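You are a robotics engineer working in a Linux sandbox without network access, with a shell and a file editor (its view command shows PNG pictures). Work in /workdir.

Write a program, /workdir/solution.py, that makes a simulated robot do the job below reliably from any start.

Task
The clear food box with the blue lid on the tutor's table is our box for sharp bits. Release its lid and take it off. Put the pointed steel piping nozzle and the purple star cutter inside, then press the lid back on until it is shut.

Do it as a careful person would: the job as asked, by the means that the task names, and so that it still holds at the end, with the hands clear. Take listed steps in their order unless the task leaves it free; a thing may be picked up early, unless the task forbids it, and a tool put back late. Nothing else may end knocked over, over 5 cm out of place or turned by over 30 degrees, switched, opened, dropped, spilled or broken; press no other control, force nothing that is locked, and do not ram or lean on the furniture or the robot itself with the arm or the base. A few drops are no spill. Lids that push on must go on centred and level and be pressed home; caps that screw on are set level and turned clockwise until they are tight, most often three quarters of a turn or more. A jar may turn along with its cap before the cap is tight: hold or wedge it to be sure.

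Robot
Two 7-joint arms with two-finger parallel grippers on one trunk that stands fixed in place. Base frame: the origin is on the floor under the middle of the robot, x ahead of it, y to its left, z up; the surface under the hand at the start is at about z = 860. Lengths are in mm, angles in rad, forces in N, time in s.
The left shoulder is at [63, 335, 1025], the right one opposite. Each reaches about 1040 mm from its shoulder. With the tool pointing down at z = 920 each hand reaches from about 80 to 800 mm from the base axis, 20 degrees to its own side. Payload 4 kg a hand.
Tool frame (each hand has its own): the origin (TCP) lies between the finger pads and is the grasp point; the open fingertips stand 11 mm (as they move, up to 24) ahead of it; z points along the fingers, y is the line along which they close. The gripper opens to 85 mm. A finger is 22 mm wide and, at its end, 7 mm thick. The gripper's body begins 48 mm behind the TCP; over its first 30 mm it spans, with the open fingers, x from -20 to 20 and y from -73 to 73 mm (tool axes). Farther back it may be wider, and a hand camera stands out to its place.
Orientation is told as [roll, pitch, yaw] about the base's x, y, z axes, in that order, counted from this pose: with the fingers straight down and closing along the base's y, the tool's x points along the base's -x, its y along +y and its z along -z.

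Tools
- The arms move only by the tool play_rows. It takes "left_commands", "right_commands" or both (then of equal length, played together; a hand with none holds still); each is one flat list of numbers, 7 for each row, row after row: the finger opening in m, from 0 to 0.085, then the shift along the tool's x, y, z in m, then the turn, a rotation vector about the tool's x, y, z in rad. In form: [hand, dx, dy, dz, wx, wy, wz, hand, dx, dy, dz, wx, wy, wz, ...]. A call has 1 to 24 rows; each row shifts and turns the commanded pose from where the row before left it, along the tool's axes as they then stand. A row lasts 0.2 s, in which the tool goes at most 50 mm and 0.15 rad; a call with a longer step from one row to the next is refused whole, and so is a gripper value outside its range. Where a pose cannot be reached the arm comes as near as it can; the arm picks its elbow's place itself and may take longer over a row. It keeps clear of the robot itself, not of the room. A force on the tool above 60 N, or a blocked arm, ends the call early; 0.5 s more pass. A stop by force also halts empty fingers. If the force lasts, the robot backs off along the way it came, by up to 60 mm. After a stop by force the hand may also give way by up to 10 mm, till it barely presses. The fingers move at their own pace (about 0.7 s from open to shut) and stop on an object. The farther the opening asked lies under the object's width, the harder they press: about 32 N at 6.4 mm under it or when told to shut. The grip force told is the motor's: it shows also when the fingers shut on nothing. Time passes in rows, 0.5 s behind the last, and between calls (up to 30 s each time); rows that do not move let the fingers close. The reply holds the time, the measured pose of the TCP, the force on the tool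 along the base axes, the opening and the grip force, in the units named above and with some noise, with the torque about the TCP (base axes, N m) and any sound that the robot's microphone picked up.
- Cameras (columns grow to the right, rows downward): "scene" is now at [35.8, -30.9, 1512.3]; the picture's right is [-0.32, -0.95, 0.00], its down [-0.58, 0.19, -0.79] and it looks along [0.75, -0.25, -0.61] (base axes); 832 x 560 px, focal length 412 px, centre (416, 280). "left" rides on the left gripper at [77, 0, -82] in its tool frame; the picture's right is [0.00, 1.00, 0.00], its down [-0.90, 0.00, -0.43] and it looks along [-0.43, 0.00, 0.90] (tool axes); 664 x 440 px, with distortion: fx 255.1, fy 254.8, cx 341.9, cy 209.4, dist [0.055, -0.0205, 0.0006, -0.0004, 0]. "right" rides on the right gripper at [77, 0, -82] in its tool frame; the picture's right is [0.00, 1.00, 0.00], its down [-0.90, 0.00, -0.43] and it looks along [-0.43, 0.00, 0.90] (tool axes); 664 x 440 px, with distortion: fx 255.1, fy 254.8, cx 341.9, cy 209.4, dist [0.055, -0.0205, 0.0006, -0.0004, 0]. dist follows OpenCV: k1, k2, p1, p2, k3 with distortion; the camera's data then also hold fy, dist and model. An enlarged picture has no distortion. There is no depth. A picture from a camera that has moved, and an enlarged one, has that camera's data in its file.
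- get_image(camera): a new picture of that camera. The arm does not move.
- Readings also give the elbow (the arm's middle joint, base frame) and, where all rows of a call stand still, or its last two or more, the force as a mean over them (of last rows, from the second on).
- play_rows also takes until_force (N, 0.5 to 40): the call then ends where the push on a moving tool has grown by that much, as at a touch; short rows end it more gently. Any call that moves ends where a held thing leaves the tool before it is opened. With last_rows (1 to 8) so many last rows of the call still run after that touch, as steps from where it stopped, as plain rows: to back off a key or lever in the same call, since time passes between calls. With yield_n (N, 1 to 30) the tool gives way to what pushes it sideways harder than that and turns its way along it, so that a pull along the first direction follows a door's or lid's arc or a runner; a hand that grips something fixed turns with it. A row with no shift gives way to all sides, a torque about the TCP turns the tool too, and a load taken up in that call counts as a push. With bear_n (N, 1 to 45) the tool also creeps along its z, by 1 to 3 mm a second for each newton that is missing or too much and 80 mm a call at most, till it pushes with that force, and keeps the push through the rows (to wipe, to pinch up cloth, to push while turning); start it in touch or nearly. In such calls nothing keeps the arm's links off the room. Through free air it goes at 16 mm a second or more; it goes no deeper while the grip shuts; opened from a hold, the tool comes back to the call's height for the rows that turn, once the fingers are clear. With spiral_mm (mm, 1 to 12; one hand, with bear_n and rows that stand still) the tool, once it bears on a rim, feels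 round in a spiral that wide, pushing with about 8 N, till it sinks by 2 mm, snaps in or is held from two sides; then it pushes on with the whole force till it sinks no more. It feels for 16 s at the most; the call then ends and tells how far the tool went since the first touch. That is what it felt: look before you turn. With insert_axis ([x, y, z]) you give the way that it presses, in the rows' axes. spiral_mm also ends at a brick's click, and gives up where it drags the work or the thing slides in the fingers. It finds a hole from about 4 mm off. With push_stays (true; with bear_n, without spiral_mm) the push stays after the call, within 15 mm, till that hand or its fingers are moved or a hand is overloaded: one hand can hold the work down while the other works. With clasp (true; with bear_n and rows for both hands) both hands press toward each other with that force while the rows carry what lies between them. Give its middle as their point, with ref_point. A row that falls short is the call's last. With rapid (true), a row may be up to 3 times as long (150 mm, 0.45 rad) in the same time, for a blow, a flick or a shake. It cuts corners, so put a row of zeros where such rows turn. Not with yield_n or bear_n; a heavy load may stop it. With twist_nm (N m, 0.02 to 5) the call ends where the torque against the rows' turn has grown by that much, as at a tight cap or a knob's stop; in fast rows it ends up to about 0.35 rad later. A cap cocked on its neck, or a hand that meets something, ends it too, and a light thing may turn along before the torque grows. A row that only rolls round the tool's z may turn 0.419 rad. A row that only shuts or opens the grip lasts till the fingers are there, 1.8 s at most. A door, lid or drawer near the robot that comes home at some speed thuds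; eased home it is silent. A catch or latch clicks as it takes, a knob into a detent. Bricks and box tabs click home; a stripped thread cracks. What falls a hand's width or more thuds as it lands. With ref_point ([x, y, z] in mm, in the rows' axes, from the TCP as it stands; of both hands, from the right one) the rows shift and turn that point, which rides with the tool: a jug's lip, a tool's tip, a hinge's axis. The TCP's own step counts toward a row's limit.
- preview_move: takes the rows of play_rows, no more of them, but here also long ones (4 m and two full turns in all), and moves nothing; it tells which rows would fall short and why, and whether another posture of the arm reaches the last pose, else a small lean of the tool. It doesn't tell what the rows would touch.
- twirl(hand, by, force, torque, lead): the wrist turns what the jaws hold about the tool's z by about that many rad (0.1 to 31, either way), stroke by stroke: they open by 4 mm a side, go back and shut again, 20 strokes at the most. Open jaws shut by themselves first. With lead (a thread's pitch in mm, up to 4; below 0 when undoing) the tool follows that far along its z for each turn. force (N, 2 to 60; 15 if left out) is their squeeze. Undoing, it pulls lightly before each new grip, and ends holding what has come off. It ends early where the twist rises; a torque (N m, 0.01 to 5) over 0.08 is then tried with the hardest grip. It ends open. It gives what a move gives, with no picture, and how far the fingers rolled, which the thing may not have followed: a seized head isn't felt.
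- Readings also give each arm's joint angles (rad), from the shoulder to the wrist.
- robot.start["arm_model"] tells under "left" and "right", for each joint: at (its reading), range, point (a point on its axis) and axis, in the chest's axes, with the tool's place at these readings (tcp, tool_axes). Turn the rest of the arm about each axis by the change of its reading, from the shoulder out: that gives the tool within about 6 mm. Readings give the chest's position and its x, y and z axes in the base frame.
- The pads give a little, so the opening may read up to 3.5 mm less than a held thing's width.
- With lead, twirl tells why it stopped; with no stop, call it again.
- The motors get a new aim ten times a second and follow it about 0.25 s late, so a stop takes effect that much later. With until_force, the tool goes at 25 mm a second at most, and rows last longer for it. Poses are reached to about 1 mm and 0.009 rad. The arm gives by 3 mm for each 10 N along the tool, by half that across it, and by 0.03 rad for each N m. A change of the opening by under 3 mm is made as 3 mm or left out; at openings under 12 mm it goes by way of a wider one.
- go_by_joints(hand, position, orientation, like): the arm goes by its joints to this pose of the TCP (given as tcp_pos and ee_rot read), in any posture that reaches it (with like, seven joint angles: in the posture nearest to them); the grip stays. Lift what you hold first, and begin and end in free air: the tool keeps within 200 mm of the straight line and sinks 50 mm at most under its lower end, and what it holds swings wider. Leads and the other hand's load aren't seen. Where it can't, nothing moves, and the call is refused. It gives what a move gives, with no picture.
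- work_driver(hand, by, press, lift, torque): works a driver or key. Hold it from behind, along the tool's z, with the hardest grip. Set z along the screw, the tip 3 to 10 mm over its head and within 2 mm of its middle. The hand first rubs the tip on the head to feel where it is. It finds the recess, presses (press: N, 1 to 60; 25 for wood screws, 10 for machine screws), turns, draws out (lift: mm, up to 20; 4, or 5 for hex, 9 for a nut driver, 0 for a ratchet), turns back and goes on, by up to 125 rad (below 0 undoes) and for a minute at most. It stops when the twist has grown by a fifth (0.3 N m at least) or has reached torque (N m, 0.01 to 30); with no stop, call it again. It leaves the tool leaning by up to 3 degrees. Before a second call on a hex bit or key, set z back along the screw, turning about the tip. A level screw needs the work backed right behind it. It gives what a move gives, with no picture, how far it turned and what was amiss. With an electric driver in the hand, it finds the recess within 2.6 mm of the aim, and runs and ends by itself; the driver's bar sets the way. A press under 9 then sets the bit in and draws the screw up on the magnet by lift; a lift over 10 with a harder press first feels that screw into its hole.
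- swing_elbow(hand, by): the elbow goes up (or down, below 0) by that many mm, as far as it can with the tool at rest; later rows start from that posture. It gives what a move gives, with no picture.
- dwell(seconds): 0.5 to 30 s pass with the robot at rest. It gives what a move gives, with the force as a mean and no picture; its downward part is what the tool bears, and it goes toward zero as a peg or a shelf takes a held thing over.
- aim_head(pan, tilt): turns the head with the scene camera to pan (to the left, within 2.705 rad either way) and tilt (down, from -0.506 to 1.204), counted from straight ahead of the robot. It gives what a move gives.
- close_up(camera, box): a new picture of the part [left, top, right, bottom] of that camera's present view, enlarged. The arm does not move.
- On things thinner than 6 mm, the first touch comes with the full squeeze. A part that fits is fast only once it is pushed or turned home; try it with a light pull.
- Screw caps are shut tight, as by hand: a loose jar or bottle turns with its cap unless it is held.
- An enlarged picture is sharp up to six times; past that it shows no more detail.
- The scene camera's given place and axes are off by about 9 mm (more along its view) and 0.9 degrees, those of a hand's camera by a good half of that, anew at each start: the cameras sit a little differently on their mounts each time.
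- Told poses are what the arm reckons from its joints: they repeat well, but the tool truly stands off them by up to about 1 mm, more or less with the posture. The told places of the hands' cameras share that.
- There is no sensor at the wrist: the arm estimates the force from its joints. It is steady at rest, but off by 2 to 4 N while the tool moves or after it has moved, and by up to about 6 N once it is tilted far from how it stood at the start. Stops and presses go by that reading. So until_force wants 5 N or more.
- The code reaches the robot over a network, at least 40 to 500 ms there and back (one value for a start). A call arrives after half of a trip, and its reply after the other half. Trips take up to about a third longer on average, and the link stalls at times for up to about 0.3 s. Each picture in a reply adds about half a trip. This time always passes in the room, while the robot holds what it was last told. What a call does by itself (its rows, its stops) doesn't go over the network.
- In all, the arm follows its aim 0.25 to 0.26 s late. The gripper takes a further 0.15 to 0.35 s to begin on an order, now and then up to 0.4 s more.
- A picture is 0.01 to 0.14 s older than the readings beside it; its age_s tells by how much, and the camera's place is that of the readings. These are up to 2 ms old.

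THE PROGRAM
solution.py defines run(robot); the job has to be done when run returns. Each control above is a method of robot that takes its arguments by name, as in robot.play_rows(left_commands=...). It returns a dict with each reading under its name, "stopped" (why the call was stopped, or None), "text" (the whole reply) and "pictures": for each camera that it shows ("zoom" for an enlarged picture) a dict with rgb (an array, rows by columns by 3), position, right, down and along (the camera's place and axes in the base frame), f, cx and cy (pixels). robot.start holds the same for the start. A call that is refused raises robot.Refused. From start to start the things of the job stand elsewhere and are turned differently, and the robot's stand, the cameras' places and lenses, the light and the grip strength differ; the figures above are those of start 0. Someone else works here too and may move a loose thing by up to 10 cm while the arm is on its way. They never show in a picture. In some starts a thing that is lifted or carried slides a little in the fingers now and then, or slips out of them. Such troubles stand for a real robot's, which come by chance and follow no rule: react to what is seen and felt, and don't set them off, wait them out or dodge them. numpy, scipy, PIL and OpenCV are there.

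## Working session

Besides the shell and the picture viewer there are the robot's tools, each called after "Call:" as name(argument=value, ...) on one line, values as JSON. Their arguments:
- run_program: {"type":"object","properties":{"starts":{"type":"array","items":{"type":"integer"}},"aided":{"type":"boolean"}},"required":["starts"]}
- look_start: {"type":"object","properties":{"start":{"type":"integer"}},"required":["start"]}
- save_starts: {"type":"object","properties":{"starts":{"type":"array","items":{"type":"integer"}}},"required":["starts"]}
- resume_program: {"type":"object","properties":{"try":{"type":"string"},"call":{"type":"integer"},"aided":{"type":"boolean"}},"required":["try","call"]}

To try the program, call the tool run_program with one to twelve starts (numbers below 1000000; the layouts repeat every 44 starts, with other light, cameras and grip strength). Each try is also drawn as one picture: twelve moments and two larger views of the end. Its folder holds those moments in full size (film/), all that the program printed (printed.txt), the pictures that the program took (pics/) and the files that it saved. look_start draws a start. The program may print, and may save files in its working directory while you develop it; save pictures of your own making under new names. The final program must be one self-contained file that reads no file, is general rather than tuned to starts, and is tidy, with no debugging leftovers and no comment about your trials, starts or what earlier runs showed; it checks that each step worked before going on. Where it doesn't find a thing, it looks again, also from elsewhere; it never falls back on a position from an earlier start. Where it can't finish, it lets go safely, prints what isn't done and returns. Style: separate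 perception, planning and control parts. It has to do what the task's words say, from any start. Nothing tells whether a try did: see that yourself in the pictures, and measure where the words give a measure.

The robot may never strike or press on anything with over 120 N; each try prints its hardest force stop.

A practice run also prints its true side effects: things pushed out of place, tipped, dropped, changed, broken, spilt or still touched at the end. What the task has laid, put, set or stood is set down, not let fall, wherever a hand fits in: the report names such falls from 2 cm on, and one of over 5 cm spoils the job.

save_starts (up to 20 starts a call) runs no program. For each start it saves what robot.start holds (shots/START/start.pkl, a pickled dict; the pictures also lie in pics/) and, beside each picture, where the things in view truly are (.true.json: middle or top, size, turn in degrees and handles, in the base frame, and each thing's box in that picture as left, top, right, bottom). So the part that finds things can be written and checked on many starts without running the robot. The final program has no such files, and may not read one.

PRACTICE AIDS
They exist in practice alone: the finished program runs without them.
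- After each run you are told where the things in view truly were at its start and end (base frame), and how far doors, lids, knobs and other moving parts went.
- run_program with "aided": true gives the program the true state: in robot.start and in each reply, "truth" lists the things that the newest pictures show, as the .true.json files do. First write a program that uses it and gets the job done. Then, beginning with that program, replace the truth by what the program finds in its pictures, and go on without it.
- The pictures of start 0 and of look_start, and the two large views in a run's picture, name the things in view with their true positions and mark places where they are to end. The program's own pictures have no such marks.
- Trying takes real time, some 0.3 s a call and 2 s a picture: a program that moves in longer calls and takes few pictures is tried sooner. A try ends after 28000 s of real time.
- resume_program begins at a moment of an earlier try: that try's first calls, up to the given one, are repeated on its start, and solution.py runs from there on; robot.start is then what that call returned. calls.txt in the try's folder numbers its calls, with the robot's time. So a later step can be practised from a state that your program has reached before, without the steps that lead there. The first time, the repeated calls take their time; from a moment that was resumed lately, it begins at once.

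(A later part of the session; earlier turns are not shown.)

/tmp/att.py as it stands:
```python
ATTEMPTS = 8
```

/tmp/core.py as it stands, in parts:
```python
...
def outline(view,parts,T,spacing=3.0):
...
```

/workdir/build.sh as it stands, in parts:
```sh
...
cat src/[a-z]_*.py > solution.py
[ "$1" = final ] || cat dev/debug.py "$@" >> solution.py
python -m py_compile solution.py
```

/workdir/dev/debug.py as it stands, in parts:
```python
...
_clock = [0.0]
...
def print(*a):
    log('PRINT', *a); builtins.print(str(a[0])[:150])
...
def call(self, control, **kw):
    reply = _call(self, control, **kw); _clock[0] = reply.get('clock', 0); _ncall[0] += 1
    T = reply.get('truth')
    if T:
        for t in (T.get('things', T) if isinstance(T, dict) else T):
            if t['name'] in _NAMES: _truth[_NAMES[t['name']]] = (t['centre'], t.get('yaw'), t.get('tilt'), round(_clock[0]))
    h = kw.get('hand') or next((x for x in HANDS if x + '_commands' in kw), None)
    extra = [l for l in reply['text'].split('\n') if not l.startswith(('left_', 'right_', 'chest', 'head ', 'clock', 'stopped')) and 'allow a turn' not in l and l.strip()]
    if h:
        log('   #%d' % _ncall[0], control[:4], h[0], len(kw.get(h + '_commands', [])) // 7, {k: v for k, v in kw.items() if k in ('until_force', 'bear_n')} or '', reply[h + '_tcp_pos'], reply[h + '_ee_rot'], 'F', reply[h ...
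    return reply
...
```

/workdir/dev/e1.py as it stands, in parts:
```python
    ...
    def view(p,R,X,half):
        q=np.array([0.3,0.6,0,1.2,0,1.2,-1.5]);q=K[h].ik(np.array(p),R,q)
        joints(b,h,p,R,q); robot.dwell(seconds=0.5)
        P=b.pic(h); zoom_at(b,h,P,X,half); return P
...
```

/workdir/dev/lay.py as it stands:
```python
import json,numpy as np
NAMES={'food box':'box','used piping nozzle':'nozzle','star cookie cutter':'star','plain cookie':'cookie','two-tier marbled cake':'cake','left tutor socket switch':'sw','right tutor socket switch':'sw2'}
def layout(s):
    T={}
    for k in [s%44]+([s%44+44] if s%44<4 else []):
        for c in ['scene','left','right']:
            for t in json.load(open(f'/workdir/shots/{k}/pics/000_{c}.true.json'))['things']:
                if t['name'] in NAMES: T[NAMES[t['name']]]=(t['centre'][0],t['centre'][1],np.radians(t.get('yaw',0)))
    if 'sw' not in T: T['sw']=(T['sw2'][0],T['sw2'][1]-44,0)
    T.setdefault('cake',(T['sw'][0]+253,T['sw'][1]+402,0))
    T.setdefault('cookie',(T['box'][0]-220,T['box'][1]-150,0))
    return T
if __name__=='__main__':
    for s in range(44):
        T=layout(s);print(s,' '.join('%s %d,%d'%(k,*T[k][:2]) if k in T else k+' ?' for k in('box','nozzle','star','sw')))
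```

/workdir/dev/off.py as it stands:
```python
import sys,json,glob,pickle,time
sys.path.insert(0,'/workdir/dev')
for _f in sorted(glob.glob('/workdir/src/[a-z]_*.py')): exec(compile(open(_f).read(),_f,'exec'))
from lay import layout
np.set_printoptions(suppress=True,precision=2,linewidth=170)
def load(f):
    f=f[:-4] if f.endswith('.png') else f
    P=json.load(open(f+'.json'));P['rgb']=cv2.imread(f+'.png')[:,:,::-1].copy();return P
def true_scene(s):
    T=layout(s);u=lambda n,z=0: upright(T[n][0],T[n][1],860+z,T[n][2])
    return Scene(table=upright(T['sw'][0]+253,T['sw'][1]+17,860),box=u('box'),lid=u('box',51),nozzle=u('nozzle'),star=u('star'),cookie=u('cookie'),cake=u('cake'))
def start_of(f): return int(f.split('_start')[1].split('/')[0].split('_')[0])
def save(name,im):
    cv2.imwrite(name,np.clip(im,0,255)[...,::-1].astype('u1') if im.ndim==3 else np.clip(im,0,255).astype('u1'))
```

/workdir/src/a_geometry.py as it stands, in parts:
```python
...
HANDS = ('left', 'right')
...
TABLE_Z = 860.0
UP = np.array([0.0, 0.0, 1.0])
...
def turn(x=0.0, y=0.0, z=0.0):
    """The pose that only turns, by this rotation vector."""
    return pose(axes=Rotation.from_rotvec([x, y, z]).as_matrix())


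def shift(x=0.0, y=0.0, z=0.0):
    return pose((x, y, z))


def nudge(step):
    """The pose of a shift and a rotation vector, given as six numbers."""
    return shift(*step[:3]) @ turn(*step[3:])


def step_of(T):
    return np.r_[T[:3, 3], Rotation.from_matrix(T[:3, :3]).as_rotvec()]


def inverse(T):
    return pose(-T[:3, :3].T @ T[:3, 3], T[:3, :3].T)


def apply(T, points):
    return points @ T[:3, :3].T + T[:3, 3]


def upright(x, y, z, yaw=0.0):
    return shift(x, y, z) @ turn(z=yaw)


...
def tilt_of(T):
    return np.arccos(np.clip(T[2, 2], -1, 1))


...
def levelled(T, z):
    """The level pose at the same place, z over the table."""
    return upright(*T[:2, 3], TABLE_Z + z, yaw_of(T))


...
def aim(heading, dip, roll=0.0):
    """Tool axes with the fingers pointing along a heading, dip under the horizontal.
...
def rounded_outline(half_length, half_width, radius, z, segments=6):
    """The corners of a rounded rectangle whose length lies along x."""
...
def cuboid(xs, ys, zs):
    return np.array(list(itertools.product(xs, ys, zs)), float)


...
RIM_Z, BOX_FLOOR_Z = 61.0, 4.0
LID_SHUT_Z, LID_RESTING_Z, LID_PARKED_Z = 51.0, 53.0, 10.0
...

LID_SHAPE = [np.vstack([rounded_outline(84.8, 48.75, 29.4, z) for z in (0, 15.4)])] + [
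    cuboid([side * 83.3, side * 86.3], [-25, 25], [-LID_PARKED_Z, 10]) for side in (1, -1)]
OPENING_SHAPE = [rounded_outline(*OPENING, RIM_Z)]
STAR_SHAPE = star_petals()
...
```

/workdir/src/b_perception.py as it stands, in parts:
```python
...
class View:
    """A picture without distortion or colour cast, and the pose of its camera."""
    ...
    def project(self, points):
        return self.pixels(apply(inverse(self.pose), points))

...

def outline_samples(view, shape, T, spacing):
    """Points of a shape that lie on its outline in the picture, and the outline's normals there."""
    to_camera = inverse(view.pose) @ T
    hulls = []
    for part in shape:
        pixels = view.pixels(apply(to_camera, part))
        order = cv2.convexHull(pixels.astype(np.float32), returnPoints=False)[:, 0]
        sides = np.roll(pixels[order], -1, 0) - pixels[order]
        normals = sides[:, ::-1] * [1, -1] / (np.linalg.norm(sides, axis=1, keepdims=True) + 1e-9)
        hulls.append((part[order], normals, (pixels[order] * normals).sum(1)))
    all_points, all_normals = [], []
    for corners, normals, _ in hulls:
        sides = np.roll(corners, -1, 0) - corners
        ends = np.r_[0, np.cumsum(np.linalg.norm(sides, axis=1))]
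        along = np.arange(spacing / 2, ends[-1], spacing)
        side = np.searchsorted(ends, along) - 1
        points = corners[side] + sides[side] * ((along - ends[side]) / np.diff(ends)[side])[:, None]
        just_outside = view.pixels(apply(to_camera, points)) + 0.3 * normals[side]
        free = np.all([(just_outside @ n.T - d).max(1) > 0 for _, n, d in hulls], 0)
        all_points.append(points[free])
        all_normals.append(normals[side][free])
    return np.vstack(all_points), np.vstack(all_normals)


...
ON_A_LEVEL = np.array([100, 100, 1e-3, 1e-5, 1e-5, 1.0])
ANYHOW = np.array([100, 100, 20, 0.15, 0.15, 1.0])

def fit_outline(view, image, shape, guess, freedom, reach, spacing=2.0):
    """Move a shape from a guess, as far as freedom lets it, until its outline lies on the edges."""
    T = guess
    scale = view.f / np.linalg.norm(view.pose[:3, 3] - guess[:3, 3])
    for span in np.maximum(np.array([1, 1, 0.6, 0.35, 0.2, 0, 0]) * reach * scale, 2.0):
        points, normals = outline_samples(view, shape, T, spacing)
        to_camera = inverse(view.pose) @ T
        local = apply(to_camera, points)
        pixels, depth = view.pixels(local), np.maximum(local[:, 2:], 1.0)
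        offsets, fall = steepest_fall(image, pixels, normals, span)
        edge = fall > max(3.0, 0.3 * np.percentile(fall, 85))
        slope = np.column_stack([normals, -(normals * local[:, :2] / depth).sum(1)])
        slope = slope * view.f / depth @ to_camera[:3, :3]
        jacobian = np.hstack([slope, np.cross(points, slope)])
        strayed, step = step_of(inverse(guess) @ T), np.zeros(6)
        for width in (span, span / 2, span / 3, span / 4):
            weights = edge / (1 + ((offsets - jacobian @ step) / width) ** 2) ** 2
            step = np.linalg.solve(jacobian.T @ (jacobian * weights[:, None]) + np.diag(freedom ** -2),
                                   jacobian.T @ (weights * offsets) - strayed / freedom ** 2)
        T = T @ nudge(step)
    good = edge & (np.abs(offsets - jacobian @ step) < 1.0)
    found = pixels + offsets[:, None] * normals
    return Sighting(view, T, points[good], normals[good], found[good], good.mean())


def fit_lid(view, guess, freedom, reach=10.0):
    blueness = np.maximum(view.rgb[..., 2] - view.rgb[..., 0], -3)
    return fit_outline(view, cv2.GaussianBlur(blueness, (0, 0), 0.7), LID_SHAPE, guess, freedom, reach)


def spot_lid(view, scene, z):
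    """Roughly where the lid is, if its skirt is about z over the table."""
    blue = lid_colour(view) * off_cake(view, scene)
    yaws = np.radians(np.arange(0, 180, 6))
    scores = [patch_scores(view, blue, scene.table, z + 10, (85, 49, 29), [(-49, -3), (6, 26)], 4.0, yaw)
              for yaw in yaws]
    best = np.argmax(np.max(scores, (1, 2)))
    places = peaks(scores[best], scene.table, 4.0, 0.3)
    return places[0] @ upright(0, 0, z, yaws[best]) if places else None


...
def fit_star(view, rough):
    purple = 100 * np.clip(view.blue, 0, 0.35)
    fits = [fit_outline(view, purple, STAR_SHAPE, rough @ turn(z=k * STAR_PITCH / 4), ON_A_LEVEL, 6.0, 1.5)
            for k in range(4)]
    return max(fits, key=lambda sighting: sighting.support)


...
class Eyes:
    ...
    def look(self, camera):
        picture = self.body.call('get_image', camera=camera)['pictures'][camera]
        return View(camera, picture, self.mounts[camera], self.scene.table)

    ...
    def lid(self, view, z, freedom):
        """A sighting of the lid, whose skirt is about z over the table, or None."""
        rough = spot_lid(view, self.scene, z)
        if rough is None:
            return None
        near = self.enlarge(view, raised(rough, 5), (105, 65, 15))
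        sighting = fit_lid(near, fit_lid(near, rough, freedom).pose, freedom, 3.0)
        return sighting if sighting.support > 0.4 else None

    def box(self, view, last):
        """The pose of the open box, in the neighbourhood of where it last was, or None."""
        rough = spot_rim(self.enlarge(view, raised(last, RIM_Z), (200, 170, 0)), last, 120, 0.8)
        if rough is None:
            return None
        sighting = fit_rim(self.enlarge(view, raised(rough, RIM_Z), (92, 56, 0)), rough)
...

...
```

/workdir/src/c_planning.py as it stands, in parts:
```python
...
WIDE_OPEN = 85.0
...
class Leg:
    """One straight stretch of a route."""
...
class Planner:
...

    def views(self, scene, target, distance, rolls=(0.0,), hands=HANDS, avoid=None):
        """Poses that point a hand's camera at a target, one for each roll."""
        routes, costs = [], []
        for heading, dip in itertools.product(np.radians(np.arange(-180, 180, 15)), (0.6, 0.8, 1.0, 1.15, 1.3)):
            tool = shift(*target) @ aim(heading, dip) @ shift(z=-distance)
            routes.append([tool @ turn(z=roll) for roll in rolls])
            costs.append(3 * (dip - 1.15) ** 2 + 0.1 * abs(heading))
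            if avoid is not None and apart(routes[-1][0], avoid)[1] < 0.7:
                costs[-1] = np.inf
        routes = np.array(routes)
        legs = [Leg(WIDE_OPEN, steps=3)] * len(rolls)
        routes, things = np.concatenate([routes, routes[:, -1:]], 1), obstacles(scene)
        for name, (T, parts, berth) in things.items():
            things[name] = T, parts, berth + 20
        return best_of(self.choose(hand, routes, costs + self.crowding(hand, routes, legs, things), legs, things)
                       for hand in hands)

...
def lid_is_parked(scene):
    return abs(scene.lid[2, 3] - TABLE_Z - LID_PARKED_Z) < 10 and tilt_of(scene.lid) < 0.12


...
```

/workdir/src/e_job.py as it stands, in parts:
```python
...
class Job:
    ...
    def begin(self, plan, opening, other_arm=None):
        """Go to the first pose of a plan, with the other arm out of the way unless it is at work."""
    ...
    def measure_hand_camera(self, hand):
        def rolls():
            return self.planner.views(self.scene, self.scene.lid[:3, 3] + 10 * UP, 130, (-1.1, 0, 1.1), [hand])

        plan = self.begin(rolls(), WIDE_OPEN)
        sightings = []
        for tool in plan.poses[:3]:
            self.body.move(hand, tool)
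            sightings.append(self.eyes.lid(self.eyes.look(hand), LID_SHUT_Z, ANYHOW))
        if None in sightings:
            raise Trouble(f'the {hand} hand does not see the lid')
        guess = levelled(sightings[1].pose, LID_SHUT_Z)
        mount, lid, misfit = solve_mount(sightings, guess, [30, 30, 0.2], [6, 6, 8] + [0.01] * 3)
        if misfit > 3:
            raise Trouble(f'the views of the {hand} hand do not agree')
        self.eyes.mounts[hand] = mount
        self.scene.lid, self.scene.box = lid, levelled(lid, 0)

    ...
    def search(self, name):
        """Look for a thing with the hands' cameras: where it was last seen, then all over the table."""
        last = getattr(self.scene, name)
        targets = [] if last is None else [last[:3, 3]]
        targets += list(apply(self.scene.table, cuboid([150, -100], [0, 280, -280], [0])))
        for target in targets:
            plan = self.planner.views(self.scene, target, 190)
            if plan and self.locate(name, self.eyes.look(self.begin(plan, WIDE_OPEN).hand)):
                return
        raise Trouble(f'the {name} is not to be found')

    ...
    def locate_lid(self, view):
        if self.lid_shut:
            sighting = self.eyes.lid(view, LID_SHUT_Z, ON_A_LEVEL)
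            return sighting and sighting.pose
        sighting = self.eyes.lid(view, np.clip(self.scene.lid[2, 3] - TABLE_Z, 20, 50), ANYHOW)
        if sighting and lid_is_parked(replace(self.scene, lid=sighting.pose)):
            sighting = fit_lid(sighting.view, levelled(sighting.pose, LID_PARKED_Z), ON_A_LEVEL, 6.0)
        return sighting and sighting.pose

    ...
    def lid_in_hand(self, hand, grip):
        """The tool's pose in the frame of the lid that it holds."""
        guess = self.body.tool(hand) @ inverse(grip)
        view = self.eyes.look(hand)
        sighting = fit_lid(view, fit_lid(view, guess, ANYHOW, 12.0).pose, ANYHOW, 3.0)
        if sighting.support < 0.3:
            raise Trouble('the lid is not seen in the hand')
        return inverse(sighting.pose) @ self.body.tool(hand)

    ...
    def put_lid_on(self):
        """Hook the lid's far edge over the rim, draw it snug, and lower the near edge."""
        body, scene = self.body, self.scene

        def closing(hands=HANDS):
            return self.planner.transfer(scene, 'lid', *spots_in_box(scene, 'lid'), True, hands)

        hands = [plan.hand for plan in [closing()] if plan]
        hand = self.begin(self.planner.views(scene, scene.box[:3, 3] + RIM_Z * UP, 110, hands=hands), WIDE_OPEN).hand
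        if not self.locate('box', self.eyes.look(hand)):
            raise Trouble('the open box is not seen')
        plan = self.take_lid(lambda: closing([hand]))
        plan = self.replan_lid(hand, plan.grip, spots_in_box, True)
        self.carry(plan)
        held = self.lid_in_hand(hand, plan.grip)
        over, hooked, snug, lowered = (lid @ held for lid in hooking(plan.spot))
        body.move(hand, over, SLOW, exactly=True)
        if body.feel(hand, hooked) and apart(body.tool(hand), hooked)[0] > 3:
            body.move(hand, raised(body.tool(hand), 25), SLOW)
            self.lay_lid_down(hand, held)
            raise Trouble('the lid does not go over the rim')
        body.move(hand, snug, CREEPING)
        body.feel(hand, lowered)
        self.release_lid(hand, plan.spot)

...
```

```bash
cd /workdir; cut -c1-230 runs/019_start6/log.txt | head -130
```

```text
   8.1    #1 go_b l 0  [357.5, 579.4, 1220.7] [-0.002, 0.14, -2.442] F [0.0, -0.8, 0.1] gap 85.3  
  16.6    #2 go_b r 0  [358.2, -578.7, 1221.3] [-0.002, 0.141, 2.445] F [1.6, -1.2, 0.0] gap 85.3  
   0.0 >> survey #4
   0.0       fit lid [0.54, 0.53]
   0.0  =  lid scene (621.1 29.5 911.0 y91.1 t0.0)  truth ([630.0, 28.0, 919.0], 90.0, 0, 8)
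  22.9    #7 go_b l 0  [503.6, 375.5, 1274.7] [0.328, 0.488, -2.426] F [-0.6, -1.0, 0.0] gap 85.3  
  25.3    #8 go_b l 0  [575.7, 55.6, 1039.3] [0.375, 0.19, -2.529] F [0.8, -0.3, 0.9] gap 85.3  
  25.3  -  plan left cost 0.4 None [0.48, 0.38, 0.0, 1.49, -0.03, 0.85, -1.04] [0.48, 0.38, -0.0, 1.48, -0.02, 0.85, -1.05]
  26.2    #9 play l 1  [574.6, 56.2, 1040.2] [0.384, 0.183, -2.527] F [0.1, -0.6, 1.2] gap 85.3  
   0.0       fit lid [0.9, 0.9]
  30.0    #12 play l 10  [574.9, 56.4, 1039.5] [-0.002, 0.422, 2.611] F [-0.6, -0.6, 0.4] gap 85.3  
   0.0       fit lid [1.0, 1.0]
  33.6    #15 play l 10  [575.1, 56.1, 1039.1] [-0.375, 0.188, 1.484] F [-0.2, 0.2, -0.1] gap 85.3  
   0.0       fit lid [0.78, 0.79]
   0.0  =  mount [ 4.7  3.  -1.9 10.1 -2.4 -3.4] (630.0 28.9 911.0 y90.0 t0.0) misfit 0.37 [0.9, 1.0, 0.79] ([630.0, 28.0, 919.0], 90.0, 0, 0)
  37.2    #18 go_b l 0  [506.4, 381.1, 1267.3] [-0.401, 0.408, 2.621] F [-1.0, 0.4, -0.5] gap 85.3  
  39.5    #19 go_b l 0  [357.8, 579.9, 1221.2] [0.0, 0.141, -2.437] F [0.1, -0.2, -1.1] gap 85.3  
  42.6    #20 go_b r 0  [571.9, -373.9, 1133.7] [0.239, 0.154, -2.967] F [-0.2, -1.4, 0.7] gap 85.3  
  45.0    #21 go_b r 0  [575.9, 28.9, 1039.3] [0.379, 0.185, -2.004] F [1.7, -1.6, -1.5] gap 85.3  
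  45.0  -  plan right cost 0.4 None [0.48, 0.61, -0.5, 1.19, 0.65, 1.18, 0.05] [0.48, 0.6, -0.48, 1.2, 0.64, 1.17, 0.06]
  46.6    #22 play r 1  [577.4, 28.5, 1039.9] [0.377, 0.187, -2.005] F [1.7, -0.8, -1.3] gap 85.3  
   0.0       fit lid [0.86, 0.86]
  50.3    #25 play r 10  [576.5, 29.9, 1039.7] [-0.002, 0.421, 3.138] F [1.3, -1.3, 0.9] gap 85.3  
   0.0       fit lid [1.0, 1.0]
  53.9    #28 play r 10  [577.4, 28.5, 1040.1] [-0.382, 0.19, 2.0] F [-0.5, -1.5, -0.8] gap 85.3  
   0.0       fit lid [0.88, 0.87]
   0.0  =  mount [ 1.9 -7.9 -1.8  0.8  4.3 -3.6] (630.8 26.8 911.0 y90.0 t0.0) misfit 0.65 [0.86, 1.0, 0.87] ([630.0, 28.0, 919.0], 90.0, 0, 0)
  58.7    #31 go_b r 0  [577.6, -367.0, 1138.2] [-0.086, 0.26, 2.187] F [0.2, -0.9, 0.6] gap 85.3  
  62.4    #32 go_b r 0  [357.9, -579.4, 1221.2] [-0.002, 0.138, 2.445] F [0.6, -1.0, 0.1] gap 85.3  
   0.0       fit lid [0.79, 0.8]
   0.0  =  mount [ 12.2  -5.9   1.7   0.8 -11.1   6.4] (630.8 26.8 911.0 y90.0 t0.0) misfit 0.36 [0.8] ([630.0, 28.0, 919.0], 90.0, 0, 0)
   0.0 >> survey #36
   0.0       fit lid [0.78, 0.78]
   0.0  =  lid scene (630.7 26.6 911.0 y89.9 t0.0)  truth ([630.0, 28.0, 919.0], 90.0, 0, 0)
   0.0  =  nozzle scene (723.6 201.8 860.0 y0.0 t0.0)  truth ([728.0, 204.0, 881.0], -17.0, 0, 0)
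   0.0       fit star [0.48, 0.15, 0.49, 0.49]
   0.0  =  star scene (471.7 -376.6 860.0 y50.2 t0.0)  truth ([472.0, -373.0, 870.0], -94.0, 0, 0)
   0.0 >> open_box #40
  75.2    #41 go_b r 0  [630.4, -111.2, 953.7] [0.0, 1.124, -1.571] F [3.8, 0.1, -1.3] gap 85.3  
  75.2  -  plan right cost 0.4 (630.7 26.6 860.0 y89.9 t0.0) [-0.11, 0.9, 0.0, 1.35, -1.15, 1.37, 2.23] [-0.13, 0.9, -0.04, 1.35, -1.13, 1.35, 2.23]
   0.0       fit lid [0.65, 0.66]
   0.0  =  lid right (629.6 28.7 911.0 y90.3 t0.0)  truth ([630.0, 28.0, 919.0], 90.0, 0, 0)
  77.7    #44 play r 4  [630.2, -90.5, 910.3] [-0.006, 1.115, -1.572] F [3.1, 0.4, -1.6] gap 85.3  
  78.6    #45 play r 1  [630.4, -90.8, 911.4] [-0.003, 1.122, -1.564] F [3.5, -0.4, -2.0] gap 85.3  
  82.1    #46 play r 14  [630.2, -31.6, 881.6] [0.005, 1.124, -1.559] F [4.3, -1.3, -2.7] gap 85.3  
  83.9    #47 play r 1  [630.4, -32.0, 881.4] [0.005, 1.124, -1.562] F [4.4, -1.3, -2.6] gap 77.0  
  85.4    #48 play l 1  [357.8, 579.5, 1221.1] [0.0, 0.143, -2.438] F [-0.2, -1.4, -1.2] gap 40.3  
  88.8    #49 go_b l 0  [415.0, 467.5, 1295.1] [-0.799, 0.562, 3.023] F [-0.5, -0.7, 0.7] gap 40.3  
  92.3    #50 go_b l 0  [503.7, 27.7, 975.5] [-0.972, -0.003, 1.581] F [-0.6, -0.7, 0.4] gap 40.3  
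  92.3  -  plan left cost 0.5 None [0.64, 0.49, -0.5, 2.08, 1.67, 1.01, -0.78] [0.65, 0.49, -0.5, 2.08, 1.66, 1.02, -0.78]
   0.0       fit lid [0.72, 0.69]
   0.0  =  lid left (630.2 29.8 911.0 y89.9 t0.0)  truth ([630.0, 28.0, 919.0], 90.0, 0, 0)
  94.5    #53 play l 3  [533.4, 30.3, 956.1] [-0.972, 0.006, 1.568] F [-0.4, 0.1, 0.7] gap 40.3  
  95.4    #54 play l 1  [533.1, 29.4, 956.0] [-0.972, -0.004, 1.565] F [0.0, 0.5, -0.3] gap 40.3  
  98.1    #55 play l 10  [570.4, 31.2, 930.3] [-0.969, 0.002, 1.574] F [-1.8, 0.2, 0.9] gap 40.3  
  99.4    #56 play l 1  [570.2, 30.9, 930.6] [-0.97, 0.002, 1.572] F [-0.9, 0.4, 1.5] gap 20.5  
 103.5    #57 play l 17 {'until_force': 25.0} [570.3, 30.3, 954.7] [-0.968, 0.002, 1.572] F [-0.7, 0.1, -1.2] gap 20.5  ['heard: pop']
 104.8    #58 play r 1  [630.6, -31.7, 881.4] [0.004, 1.124, -1.562] F [3.8, -0.6, -2.7] gap 85.3  
 108.3    #59 play r 14  [630.0, -91.2, 910.4] [0.006, 1.122, -1.56] F [3.0, 0.3, -2.4] gap 85.3  
 109.8    #60 play r 4  [630.8, -107.9, 954.3] [0.006, 1.122, -1.562] F [2.2, 0.7, -1.1] gap 85.3  
 117.1    #61 go_b r 0  [358.2, -579.3, 1221.1] [0.0, 0.145, 2.445] F [1.1, -0.7, 0.2] gap 85.3  
 117.1 >> lay_lid_down left #61
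   0.0  =  in hand [ 1.9 -1.   0.1 -0.8  0.2 -0.2] (629.1 28.3 935.1 y-90.1 t1.0) ([630.0, 28.0, 943.0], 90.0, 0, 0)
 118.7    #63 play l 1  [570.2, 30.6, 964.0] [-0.968, 0.002, 1.572] F [-0.7, 0.5, -1.3] gap 20.5  
 122.6    #64 play l 16  [605.7, -193.7, 961.6] [-0.982, 0.0, 1.569] F [0.0, 1.2, -0.2] gap 20.5  
 124.1    #65 play l 4  [605.1, -193.6, 903.4] [-0.99, -0.002, 1.567] F [-0.9, 0.4, 0.1] gap 20.5  
 127.2    #66 play l 11 {'until_force': 5.0} [605.7, -193.7, 889.0] [-0.991, 0.003, 1.578] F [-1.9, 0.5, 3.8] gap 20.5  
 128.2    #67 play l 2  [607.4, -193.5, 891.1] [-0.983, 0.01, 1.578] F [-2.1, 0.7, 2.4] gap 28.8  
 130.0    #68 play l 5  [587.8, -193.5, 891.3] [-0.982, 0.011, 1.576] F [-1.1, 0.4, 1.3] gap 29.2  
 131.9    #69 play l 6  [524.8, -193.6, 933.3] [-0.982, 0.012, 1.576] F [-1.2, 0.7, -1.0] gap 29.2  
 135.1    #70 go_b l 0  [558.7, 385.7, 1236.9] [-0.679, 0.349, 2.924] F [-0.2, -0.7, -0.3] gap 29.2  
 138.2    #71 go_b l 0  [357.4, 579.1, 1221.3] [0.0, 0.145, -2.442] F [-0.2, -1.7, 0.4] gap 29.2  
 138.2 >> survey #71
   0.0       fit lid [0.67, 0.64, 0.74, 0.74]
   0.0  =  lid scene (679.3 -206.2 856.7 y-88.5 t2.1)  truth ([666.0, -196.0, 878.0], 90.0, 0, 132)
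   0.0  =  nozzle scene (723.6 201.8 860.0 y0.0 t0.0)  truth ([728.0, 204.0, 881.0], -17.0, 0, 0)
   0.0       fit star [0.44, 0.14, 0.47, 0.46]
   0.0  =  star scene (471.4 -376.7 860.0 y49.5 t0.0)  truth ([472.0, -373.0, 870.0], -94.0, 0, 0)
   0.0 >> park_lid #75
   0.0 >> take_lid #75
   0.0 PRINT Trouble: no hand has a free route.
   0.0 >> let_go #75
   0.0 >> survey #75
   0.0       fit lid [0.74, 0.73]
   0.0  =  lid scene (679.2 -206.1 856.8 y-88.5 t2.0)  truth ([666.0, -196.0, 878.0], 90.0, 0, 132)
   0.0  =  nozzle scene (723.6 201.8 860.0 y0.0 t0.0)  truth ([728.0, 204.0, 881.0], -17.0, 0, 0)
   0.0       fit star [0.48, 0.15, 0.48, 0.48]
   0.0  =  star scene (471.6 -376.6 860.0 y50.0 t0.0)  truth ([472.0, -373.0, 870.0], -94.0, 0, 0)
   0.0 >> park_lid #79
   0.0 >> take_lid #79
   0.0 PRINT Trouble: no hand has a free route.
   0.0 >> let_go #79
   0.0 >> survey #79
   0.0       fit lid [0.74, 0.74]
   0.0  =  lid scene (679.3 -206.1 856.8 y-88.5 t2.1)  truth ([666.0, -196.0, 878.0], 90.0, 0, 132)
   0.0  =  nozzle scene (723.6 201.8 860.0 y0.0 t0.0)  truth ([728.0, 204.0, 881.0], -17.0, 0, 0)
   0.0       fit star [0.51, 0.15, 0.52, 0.51]
   0.0  =  star scene (471.7 -376.6 860.0 y50.0 t0.0)  truth ([472.0, -373.0, 870.0], -94.0, 0, 0)
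   0.0 >> park_lid #83
   0.0 >> take_lid #83
   0.0 PRINT Trouble: no hand has a free route.
   0.0 >> let_go #83
   0.0 >> survey #83
   0.0       fit lid [0.74, 0.74]
   0.0  =  lid scene (679.1 -206.1 857.0 y-88.5 t2.0)  truth ([666.0, -196.0, 878.0], 90.0, 0, 132)
   0.0  =  nozzle scene (723.6 201.8 860.0 y0.0 t0.0)  truth ([728.0, 204.0, 881.0], -17.0, 0, 0)
   0.0       fit star [0.55, 0.17, 0.55, 0.55]
   0.0  =  star scene (471.8 -376.6 860.0 y50.1 t0.0)  truth ([472.0, -373.0, 870.0], -94.0, 0, 0)
   0.0 >> park_lid #87
   0.0 >> take_lid #87
   0.0 PRINT Trouble: no hand has a free route.
   0.0 >> let_go #87
   0.0 >> survey #87
   0.0       fit lid [0.74, 0.74]
   0.0  =  lid scene (679.3 -206.2 856.7 y-88.5 t2.1)  truth ([666.0, -196.0, 878.0], 90.0, 0, 132)
   0.0  =  nozzle scene (723.6 201.8 860.0 y0.0 t0.0)  truth ([728.0, 204.0, 881.0], -17.0, 0, 0)
   0.0       fit star [0.49, 0.13, 0.49, 0.47]
   0.0  =  star scene (471.6 -376.6 860.0 y49.9 t0.0)  truth ([472.0, -373.0, 870.0], -94.0, 0, 0)
   0.0 >> park_lid #91
   0.0 >> take_lid #91
   0.0 PRINT Trouble: no hand has a free route.
   0.0 >> let_go #91
   0.0 >> survey #91
   0.0       fit lid [0.74, 0.74]
   0.0  =  lid scene (679.1 -206.1 856.9 y-88.5 t2.0)  truth ([666.0, -196.0, 878.0], 90.0, 0, 132)
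   0.0  =  nozzle scene (723.7 201.8 860.0 y0.0 t0.0)  truth ([728.0, 204.0, 881.0], -17.0, 0, 0)
   0.0       fit star [0.5, 0.17, 0.5, 0.51]
   0.0  =  star scene (471.6 -376.6 860.0 y50.2 t0.0)  truth ([472.0, -373.0, 870.0], -94.0, 0, 0)
   0.0 >> park_lid #95
   0.0 >> take_lid #95
```

```bash
cd /workdir; ls runs/019_start6/pics | grep png | tr '\n' ' '; cat >> dev/off.py <<'E'
def overlay(s,shape,scale=1):
    im=np.clip(s.view.rgb,0,255).astype('u1');im=cv2.resize(im,None,fx=scale,fy=scale)
    pts,_=outline_samples(s.view,shape,s.pose,2.0)
    for p in s.view.project(apply(s.pose,pts)): cv2.circle(im,tuple(((p+.5)*scale).round().astype(int)),1,(255,0,0),-1)
    for p in s.pixels: cv2.circle(im,tuple(((p+.5)*scale).round().astype(int)),1,(0,255,0),-1)
    return im
def mount(*v): return nudge(np.array(v)/[1,1,1,1000,1000,1000])
E
cat > /tmp/t3.py <<'E'
exec(open('/workdir/dev/off.py').read())
S=true_scene(6);M=mount(12.2,-5.9,1.7,0.8,-11.1,6.4);ims=[]
v=View('scene',load('/workdir/runs/019_start6/pics/073_zoom'),M,S.table)
for fr in (ANYHOW,ON_A_LEVEL):
    s=fit_lid(v,fit_lid(v,upright(666,-196,870,np.pi/2),fr).pose,fr,3.0);print(step_of(s.pose),s.support);ims.append(overlay(s,LID_SHAPE))
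save('/tmp/m.png',np.hstack(ims))
E
python /tmp/t3.py
```

```text
000_left.png 000_right.png 000_scene.png 006_scene.png 007_scene.png 008_zoom.png 013_left.png 014_zoom.png 016_left.png 017_zoom.png 020_left.png 021_zoom.png 029_right.png 030_zoom.png 033_right.png 034_zoom.png 036_right.png 037_zoom.png 041_scene.png 042_zoom.png 044_scene.png 045_scene.png 046_zoom.png 047_zoom.png 048_zoom.png 051_right.png 052_zoom.png 062_left.png 063_zoom.png 077_left.png 089_scene.png 090_zoom.png 091_zoom.png 092_zoom.png 093_scene.png 094_zoom.png 095_zoom.png 096_zoom.png 097_scene.png 098_zoom.png 099_zoom.png 100_zoom.png 101_scene.png 102_zoom.png 103_zoom.png 104_zoom.png 105_scene.png 106_zoom.png 107_zoom.png 108_zoom.png 109_scene.png 110_zoom.png 111_zoom.png 112_zoom.png 113_scene.png 114_zoom.png 115_zoom.png 116_zoom.png Traceback (most recent call last):
  File "/tmp/t3.py", line 3, in <module>
    v=View('scene',load('/workdir/runs/019_start6/pics/073_zoom'),M,S.table)
                   ~~~~^^^^^^^^^^^^^^^^^^^^^^^^^^^^^^^^^^^^^^^^^^
  File "<string>", line 8, in load
FileNotFoundError: [Errno 2] No such file or directory: '/workdir/runs/019_start6/pics/073_zoom.json'
```

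View /tmp/m.png

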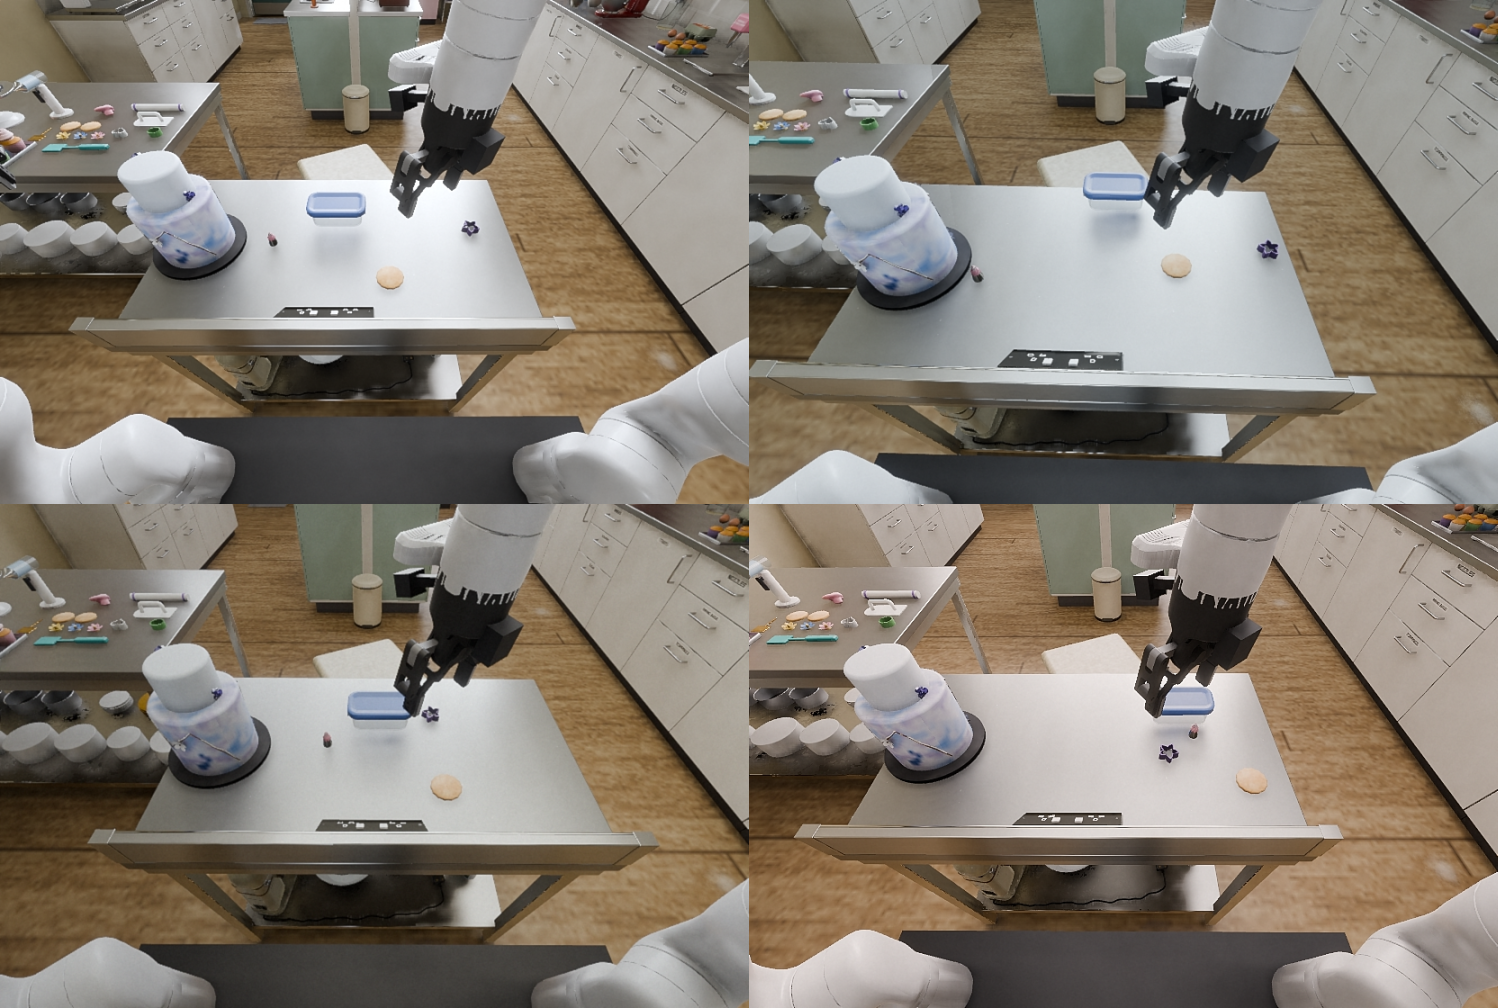

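```bash
cd /workdir; rm /tmp/m.png; cat > /tmp/t3.py <<'E'
exec(open('/workdir/dev/off.py').read())
S=true_scene(6);M=mount(12.2,-5.9,1.7,0.8,-11.1,6.4);ims=[]
P='/workdir/runs/019_start6/pics/'
v=View('scene',load(P+'090_zoom'),M,S.table)
s=fit_lid(v,fit_lid(v,upright(666,-196,870,np.pi/2),ANYHOW).pose,ANYHOW,3.0);print(step_of(s.pose),s.support);ims.append(overlay(s,LID_SHAPE))
v=View('scene',load(P+'042_zoom'),M,S.table)
s=fit_lid(v,fit_lid(v,S.lid,ANYHOW).pose,ANYHOW,3.0);print(step_of(s.pose),s.support);ims.append(overlay(s,LID_SHAPE))
v=View('scene',load(P+'092_zoom'),M,S.table);s=fit_star(v,S.star);print(s.support);ims.append(overlay(s,STAR_SHAPE))
v=View('left',load(P+'077_left'),mount(4.7,3,-1.9,10.1,-2.4,-3.4),S.table)
s=fit_lid(v,upright(629,28,935,np.pi/2),ANYHOW,3.0);print(step_of(s.pose),s.support);ims.append(cv2.resize(overlay(s,LID_SHAPE),ims[0].shape[1::-1]))
save('/tmp/m.png',np.vstack([np.hstack(ims[:2]),np.hstack(ims[2:])]))
E
python /tmp/t3.py && ls -la /tmp/m.png
```

```text
[ 679.3  -206.1   856.69   -0.01   -0.04    1.6 ] 0.7350746268656716
[630.72  26.71 911.02  -0.     0.     1.57] 0.79182156133829
0.47333333333333333
[629.11  28.32 935.07   0.01   0.01   1.57] 0.6408450704225352
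-rw-r--r-- 1 agent agent 2174179 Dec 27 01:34 /tmp/m.png
```

View /tmp/m.png

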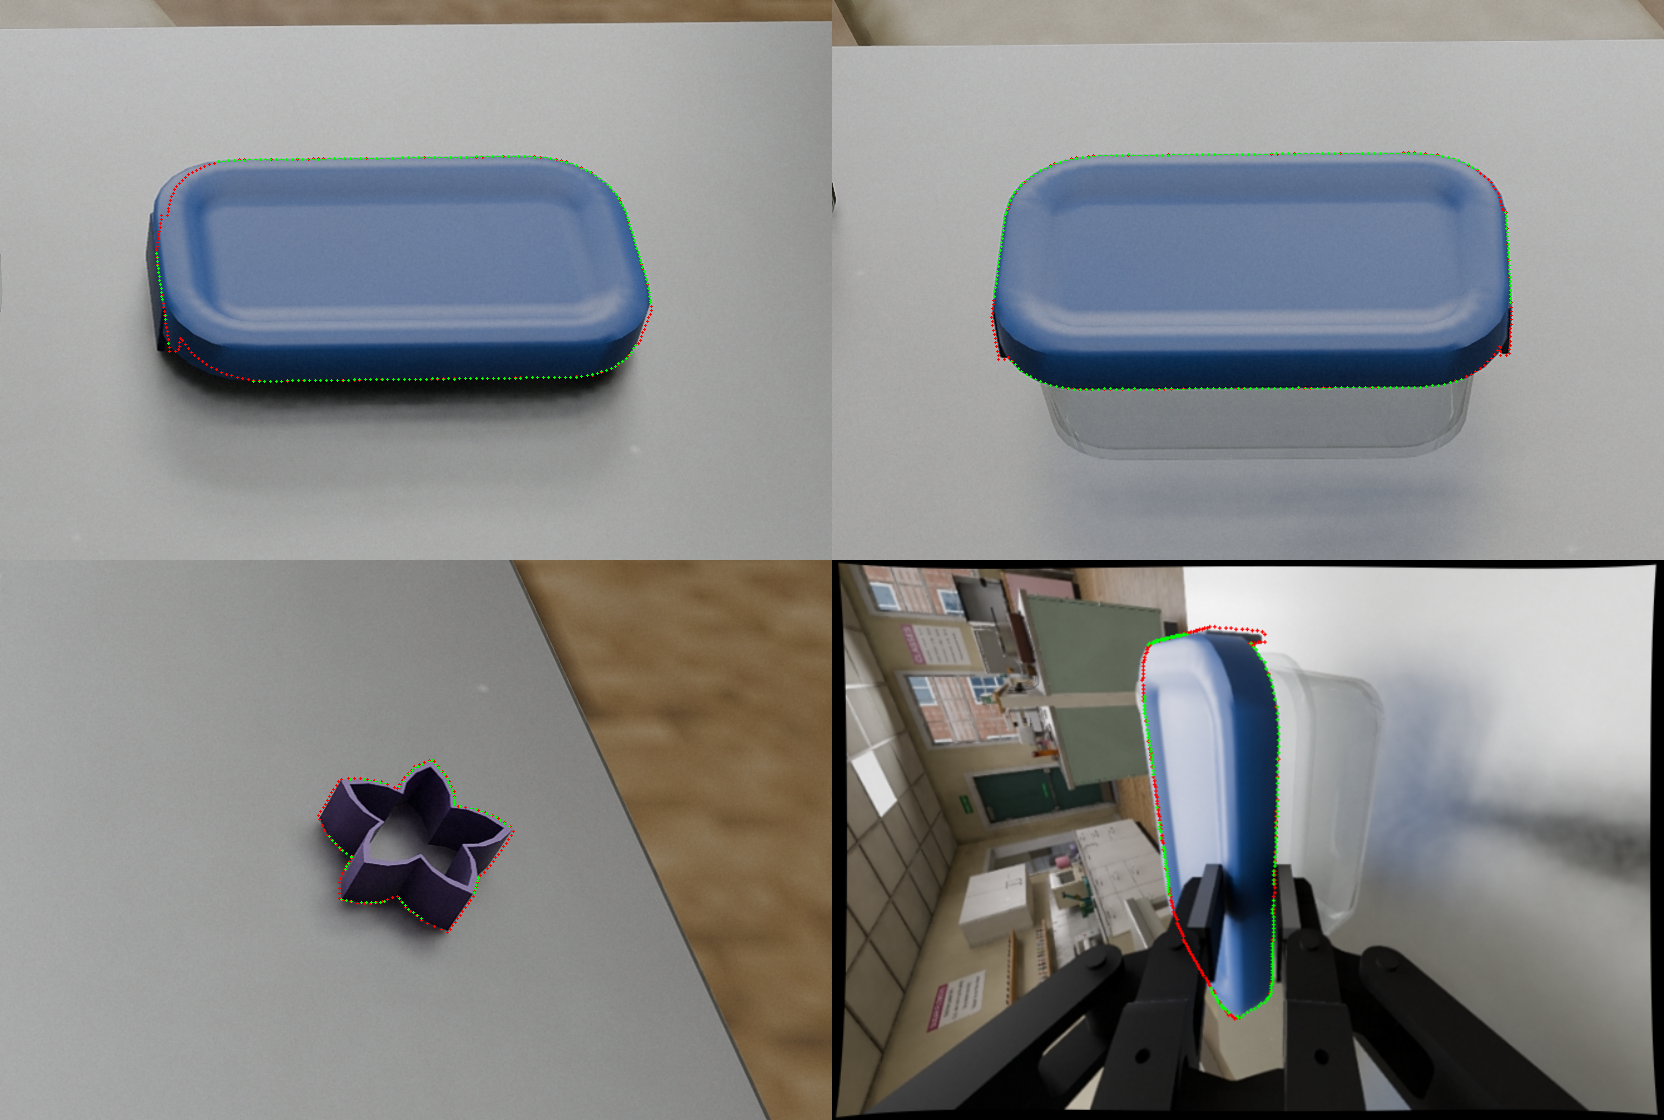

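```bash
cd /workdir; python - <<'E'
g=open('src/a_geometry.py').read()
a=g.index("LID_SHAPE = ");b=g.index("OPENING_SHAPE =")
g=g[:a]+'''LID_SHAPE = [np.vstack([rounded_outline(84.8, 48.75, 29.4, z) for z in (0, 15.4)])]
LID_FLAPS = [cuboid([side * 83.3, side * 86.3], [-25, 25], [-LID_PARKED_Z, 10]) for side in (1, -1)]
'''+g[b:]
open('src/a_geometry.py','w').write(g)
s=open('src/b_perception.py').read()
s=s.replace('''def outline_samples(view, shape, T, spacing):
    """Points of a shape that lie on its outline in the picture, and the outline's normals there."""
    to_camera = inverse(view.pose) @ T
    hulls = []
    for part in shape:''','''def outline_samples(view, shape, T, spacing, covers=()):
    """Points of a shape that lie on its outline in the picture, and the outline's normals there.

    covers are further parts that only hide some of the outline.
    """
    to_camera = inverse(view.pose) @ T
    hulls = []
    for part in (*shape, *covers):''')
s=s.replace("for corners, normals, _ in hulls:\n","for corners, normals, _ in hulls[:len(shape)]:\n")
s=s.replace("guess, freedom, reach, spacing=2.0):","guess, freedom, reach, spacing=2.0, covers=()):")
s=s.replace("outline_samples(view, shape, T, spacing)\n        to_c","outline_samples(view, shape, T, spacing, covers)\n        to_c")
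s=s.replace("(np.abs(offsets - jacobian @ step) < 1.0)","(np.abs(offsets - jacobian @ step) < max(1.0, 0.5 * scale))")
a=s.index("def fit_lid(");b=s.index("def spot_lid(")
s=s[:a]+'''def fit_lid(view, guess, freedom):
    """First to where any blue ends, which passes over the lid's inner edges, then finely."""
    blueness = cv2.GaussianBlur(np.maximum(view.rgb[..., 2] - view.rgb[..., 0], -3), (0, 0), 0.7)
    for level, reach in ((22, 12.0), (60, 2.0)):
        image = level * np.tanh(blueness / level)
        sighting = fit_outline(view, image, LID_SHAPE, guess, freedom, reach, covers=LID_FLAPS)
        guess = sighting.pose
    return sighting


'''+s[b:]
s=s.replace("sighting = fit_lid(near, fit_lid(near, rough, freedom).pose, freedom, 3.0)","sighting = fit_lid(near, rough, freedom)")
open('src/b_perception.py','w').write(s)
j=open('src/e_job.py').read()
j=j.replace("LID_PARKED_Z), ON_A_LEVEL, 6.0)","LID_PARKED_Z), ON_A_LEVEL)")
j=j.replace('''        view = self.eyes.look(hand)
        sighting = fit_lid(view, fit_lid(view, guess, ANYHOW, 12.0).pose, ANYHOW, 3.0)
''','''        sighting = fit_lid(self.eyes.look(hand), guess, ANYHOW)
''')
j=j.replace('''        def rolls():
            return self.planner.views(self.scene, self.scene.lid[:3, 3] + 10 * UP, 130, (-1.1, 0, 1.1), [hand])

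        plan = self.begin(rolls(), WIDE_OPEN)
        sightings = []
        for tool in plan.poses[:3]:
''','''        stances = [(150, -1.1), (150, 1.1), (75, 1.1), (75, -1.1)]
        plan = self.planner.views(self.scene, self.scene.lid[:3, 3] + 10 * UP, stances, [hand])
        sightings = []
        for tool in self.begin(plan, WIDE_OPEN).poses[:len(stances)]:
''')
j=j.replace("levelled(sightings[1].pose, LID_SHUT_Z)","levelled(sightings[-1].pose, LID_SHUT_Z)")
j=j.replace("self.planner.views(self.scene, target, 190)","self.planner.views(self.scene, target, [(190, 0)])")
j=j.replace('''        hand = self.begin(self.planner.views(scene, scene.box[:3, 3] + RIM_Z * UP, 110, hands=hands), WIDE_OPEN).hand
''','''        over_the_box = self.planner.views(scene, scene.box[:3, 3] + RIM_Z * UP, [(100, 0)], hands)
        hand = self.begin(over_the_box, WIDE_OPEN).hand
''')
open('src/e_job.py','w').write(j)
p=open('src/c_planning.py').read()
a=p.index("    def views(");b=p.index("        routes, things = np.concatenate")
p=p[:a]+'''    def views(self, scene, target, stances, hands=HANDS):
        """Poses that point a hand at a target, one for each stance: a distance and a roll."""
        routes, costs = [], []
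        for heading, dip in itertools.product(np.radians(np.arange(-180, 180, 15)), (0.6, 0.8, 1.0, 1.15, 1.3)):
            tool = shift(*target) @ aim(heading, dip)
            routes.append([tool @ shift(z=-distance) @ turn(z=roll) for distance, roll in stances])
            costs.append(3 * (dip - 1.15) ** 2 + 0.1 * abs(heading))
        routes = np.array(routes)
        legs = [Leg(WIDE_OPEN, steps=4)] * len(stances)
'''+p[b:]
p=p.replace("return abs(scene.lid[2, 3] - TABLE_Z - LID_PARKED_Z) < 10 and tilt_of(scene.lid) < 0.12","return scene.lid[2, 3] < TABLE_Z + LID_PARKED_Z + 15 and tilt_of(scene.lid) < 0.12")
open('src/c_planning.py','w').write(p)
d=open('dev/debug.py').read()
d=d.replace("_clock[0] = reply.get('clock', 0)","_clock[0] = reply.get('clock', _clock[0])")
open('dev/debug.py','w').write(d)
o=open('dev/off.py').read().replace("outline_samples(s.view,shape,s.pose,2.0)","outline_samples(s.view,shape,s.pose,2.0,LID_FLAPS if shape is LID_SHAPE else ())");open('dev/off.py','w').write(o)
E
sed -i 's/fit_lid(v,fit_lid(v,\(.*\),ANYHOW).pose,ANYHOW,3.0)/fit_lid(v,\1,ANYHOW)/; s/ANYHOW,3.0)/ANYHOW)/' /tmp/t3.py; python /tmp/t3.py;  ./build.sh /tmp/att.py
```

```text
[ 660.78 -197.98  874.6     0.01    0.      1.58] 1.0
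[626.5   26.13 915.04   0.01   0.01   1.57] 1.0
0.6
[629.23  28.32 935.62   0.    -0.     1.57] 0.7603305785123967
```

Call:
run_program(starts=[6], aided=true)

```text
start 6: the program ran to its end; ended at 561 s after 327 calls; force stops 0; side effects: none; picture: runs/020_start6/film.png
truly, at the start (base frame, mm): food box middle [630.0, 28.0, 890.0], turned 90.0 degrees; used piping nozzle middle [728.0, 204.0, 881.0], turned -17.0 degrees; star cookie cutter middle [472.0, -373.0, 870.0], turned -94.0 degrees; right tutor socket switch middle [272.0, 77.0, 931.0], turned to -7.0 degrees (shut -7.0, open 7.0); left tutor socket switch middle [272.0, 33.0, 931.0], turned to -7.0 degrees (shut -7.0, open 7.0); lid middle [630.0, 28.0, 919.0], turned 90.0 degrees; two-tier marbled cake middle [525.0, 435.0, 991.0], turned 90.0 degrees; plain cookie middle [410.0, -122.0, 864.0], turned 90.0 degrees
truly, at the end (base frame, mm): food box middle [627.0, 27.0, 890.0], turned 88.0 degrees; used piping nozzle middle [614.0, -23.0, 885.0], turned -69.0 degrees; star cookie cutter middle [523.0, -180.0, 883.0], turned -50.0 degrees; plain cookie middle [410.0, -122.0, 864.0], turned 90.0 degrees; left tutor socket switch middle [272.0, 33.0, 931.0], turned to -7.0 degrees (shut -7.0, open 7.0); two-tier marbled cake middle [525.0, 435.0, 991.0], turned 90.0 degrees; right tutor socket switch middle [272.0, 77.0, 931.0], turned to -7.0 degrees (shut -7.0, open 7.0); lid middle [706.0, -161.0, 878.0], turned 89.0 degrees
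truly, parts that move: right tutor socket switch turns from -7 (shut) to 7 (open) degrees: -7 at the start, -7 to -7 on the way, -7 at the end; left tutor socket switch turns from -7 (shut) to 7 (open) degrees: -7 at the start, -7 to -7 on the way, -7 at the end
Trouble: the right hand was stopped (stopped in row 16 (right hand): the held thing left the tool; the commanded pose is now the measured one).
Trouble while letting go: the right hand lost what it held.
Trouble: the star is not to be found.
Trouble: the star is not to be found.
Trouble: the star is not to be found.
Trouble: the star is not to be found.
Trouble: the star is not to be found.
Not done: the star is not in the box, the lid is not shut.
```

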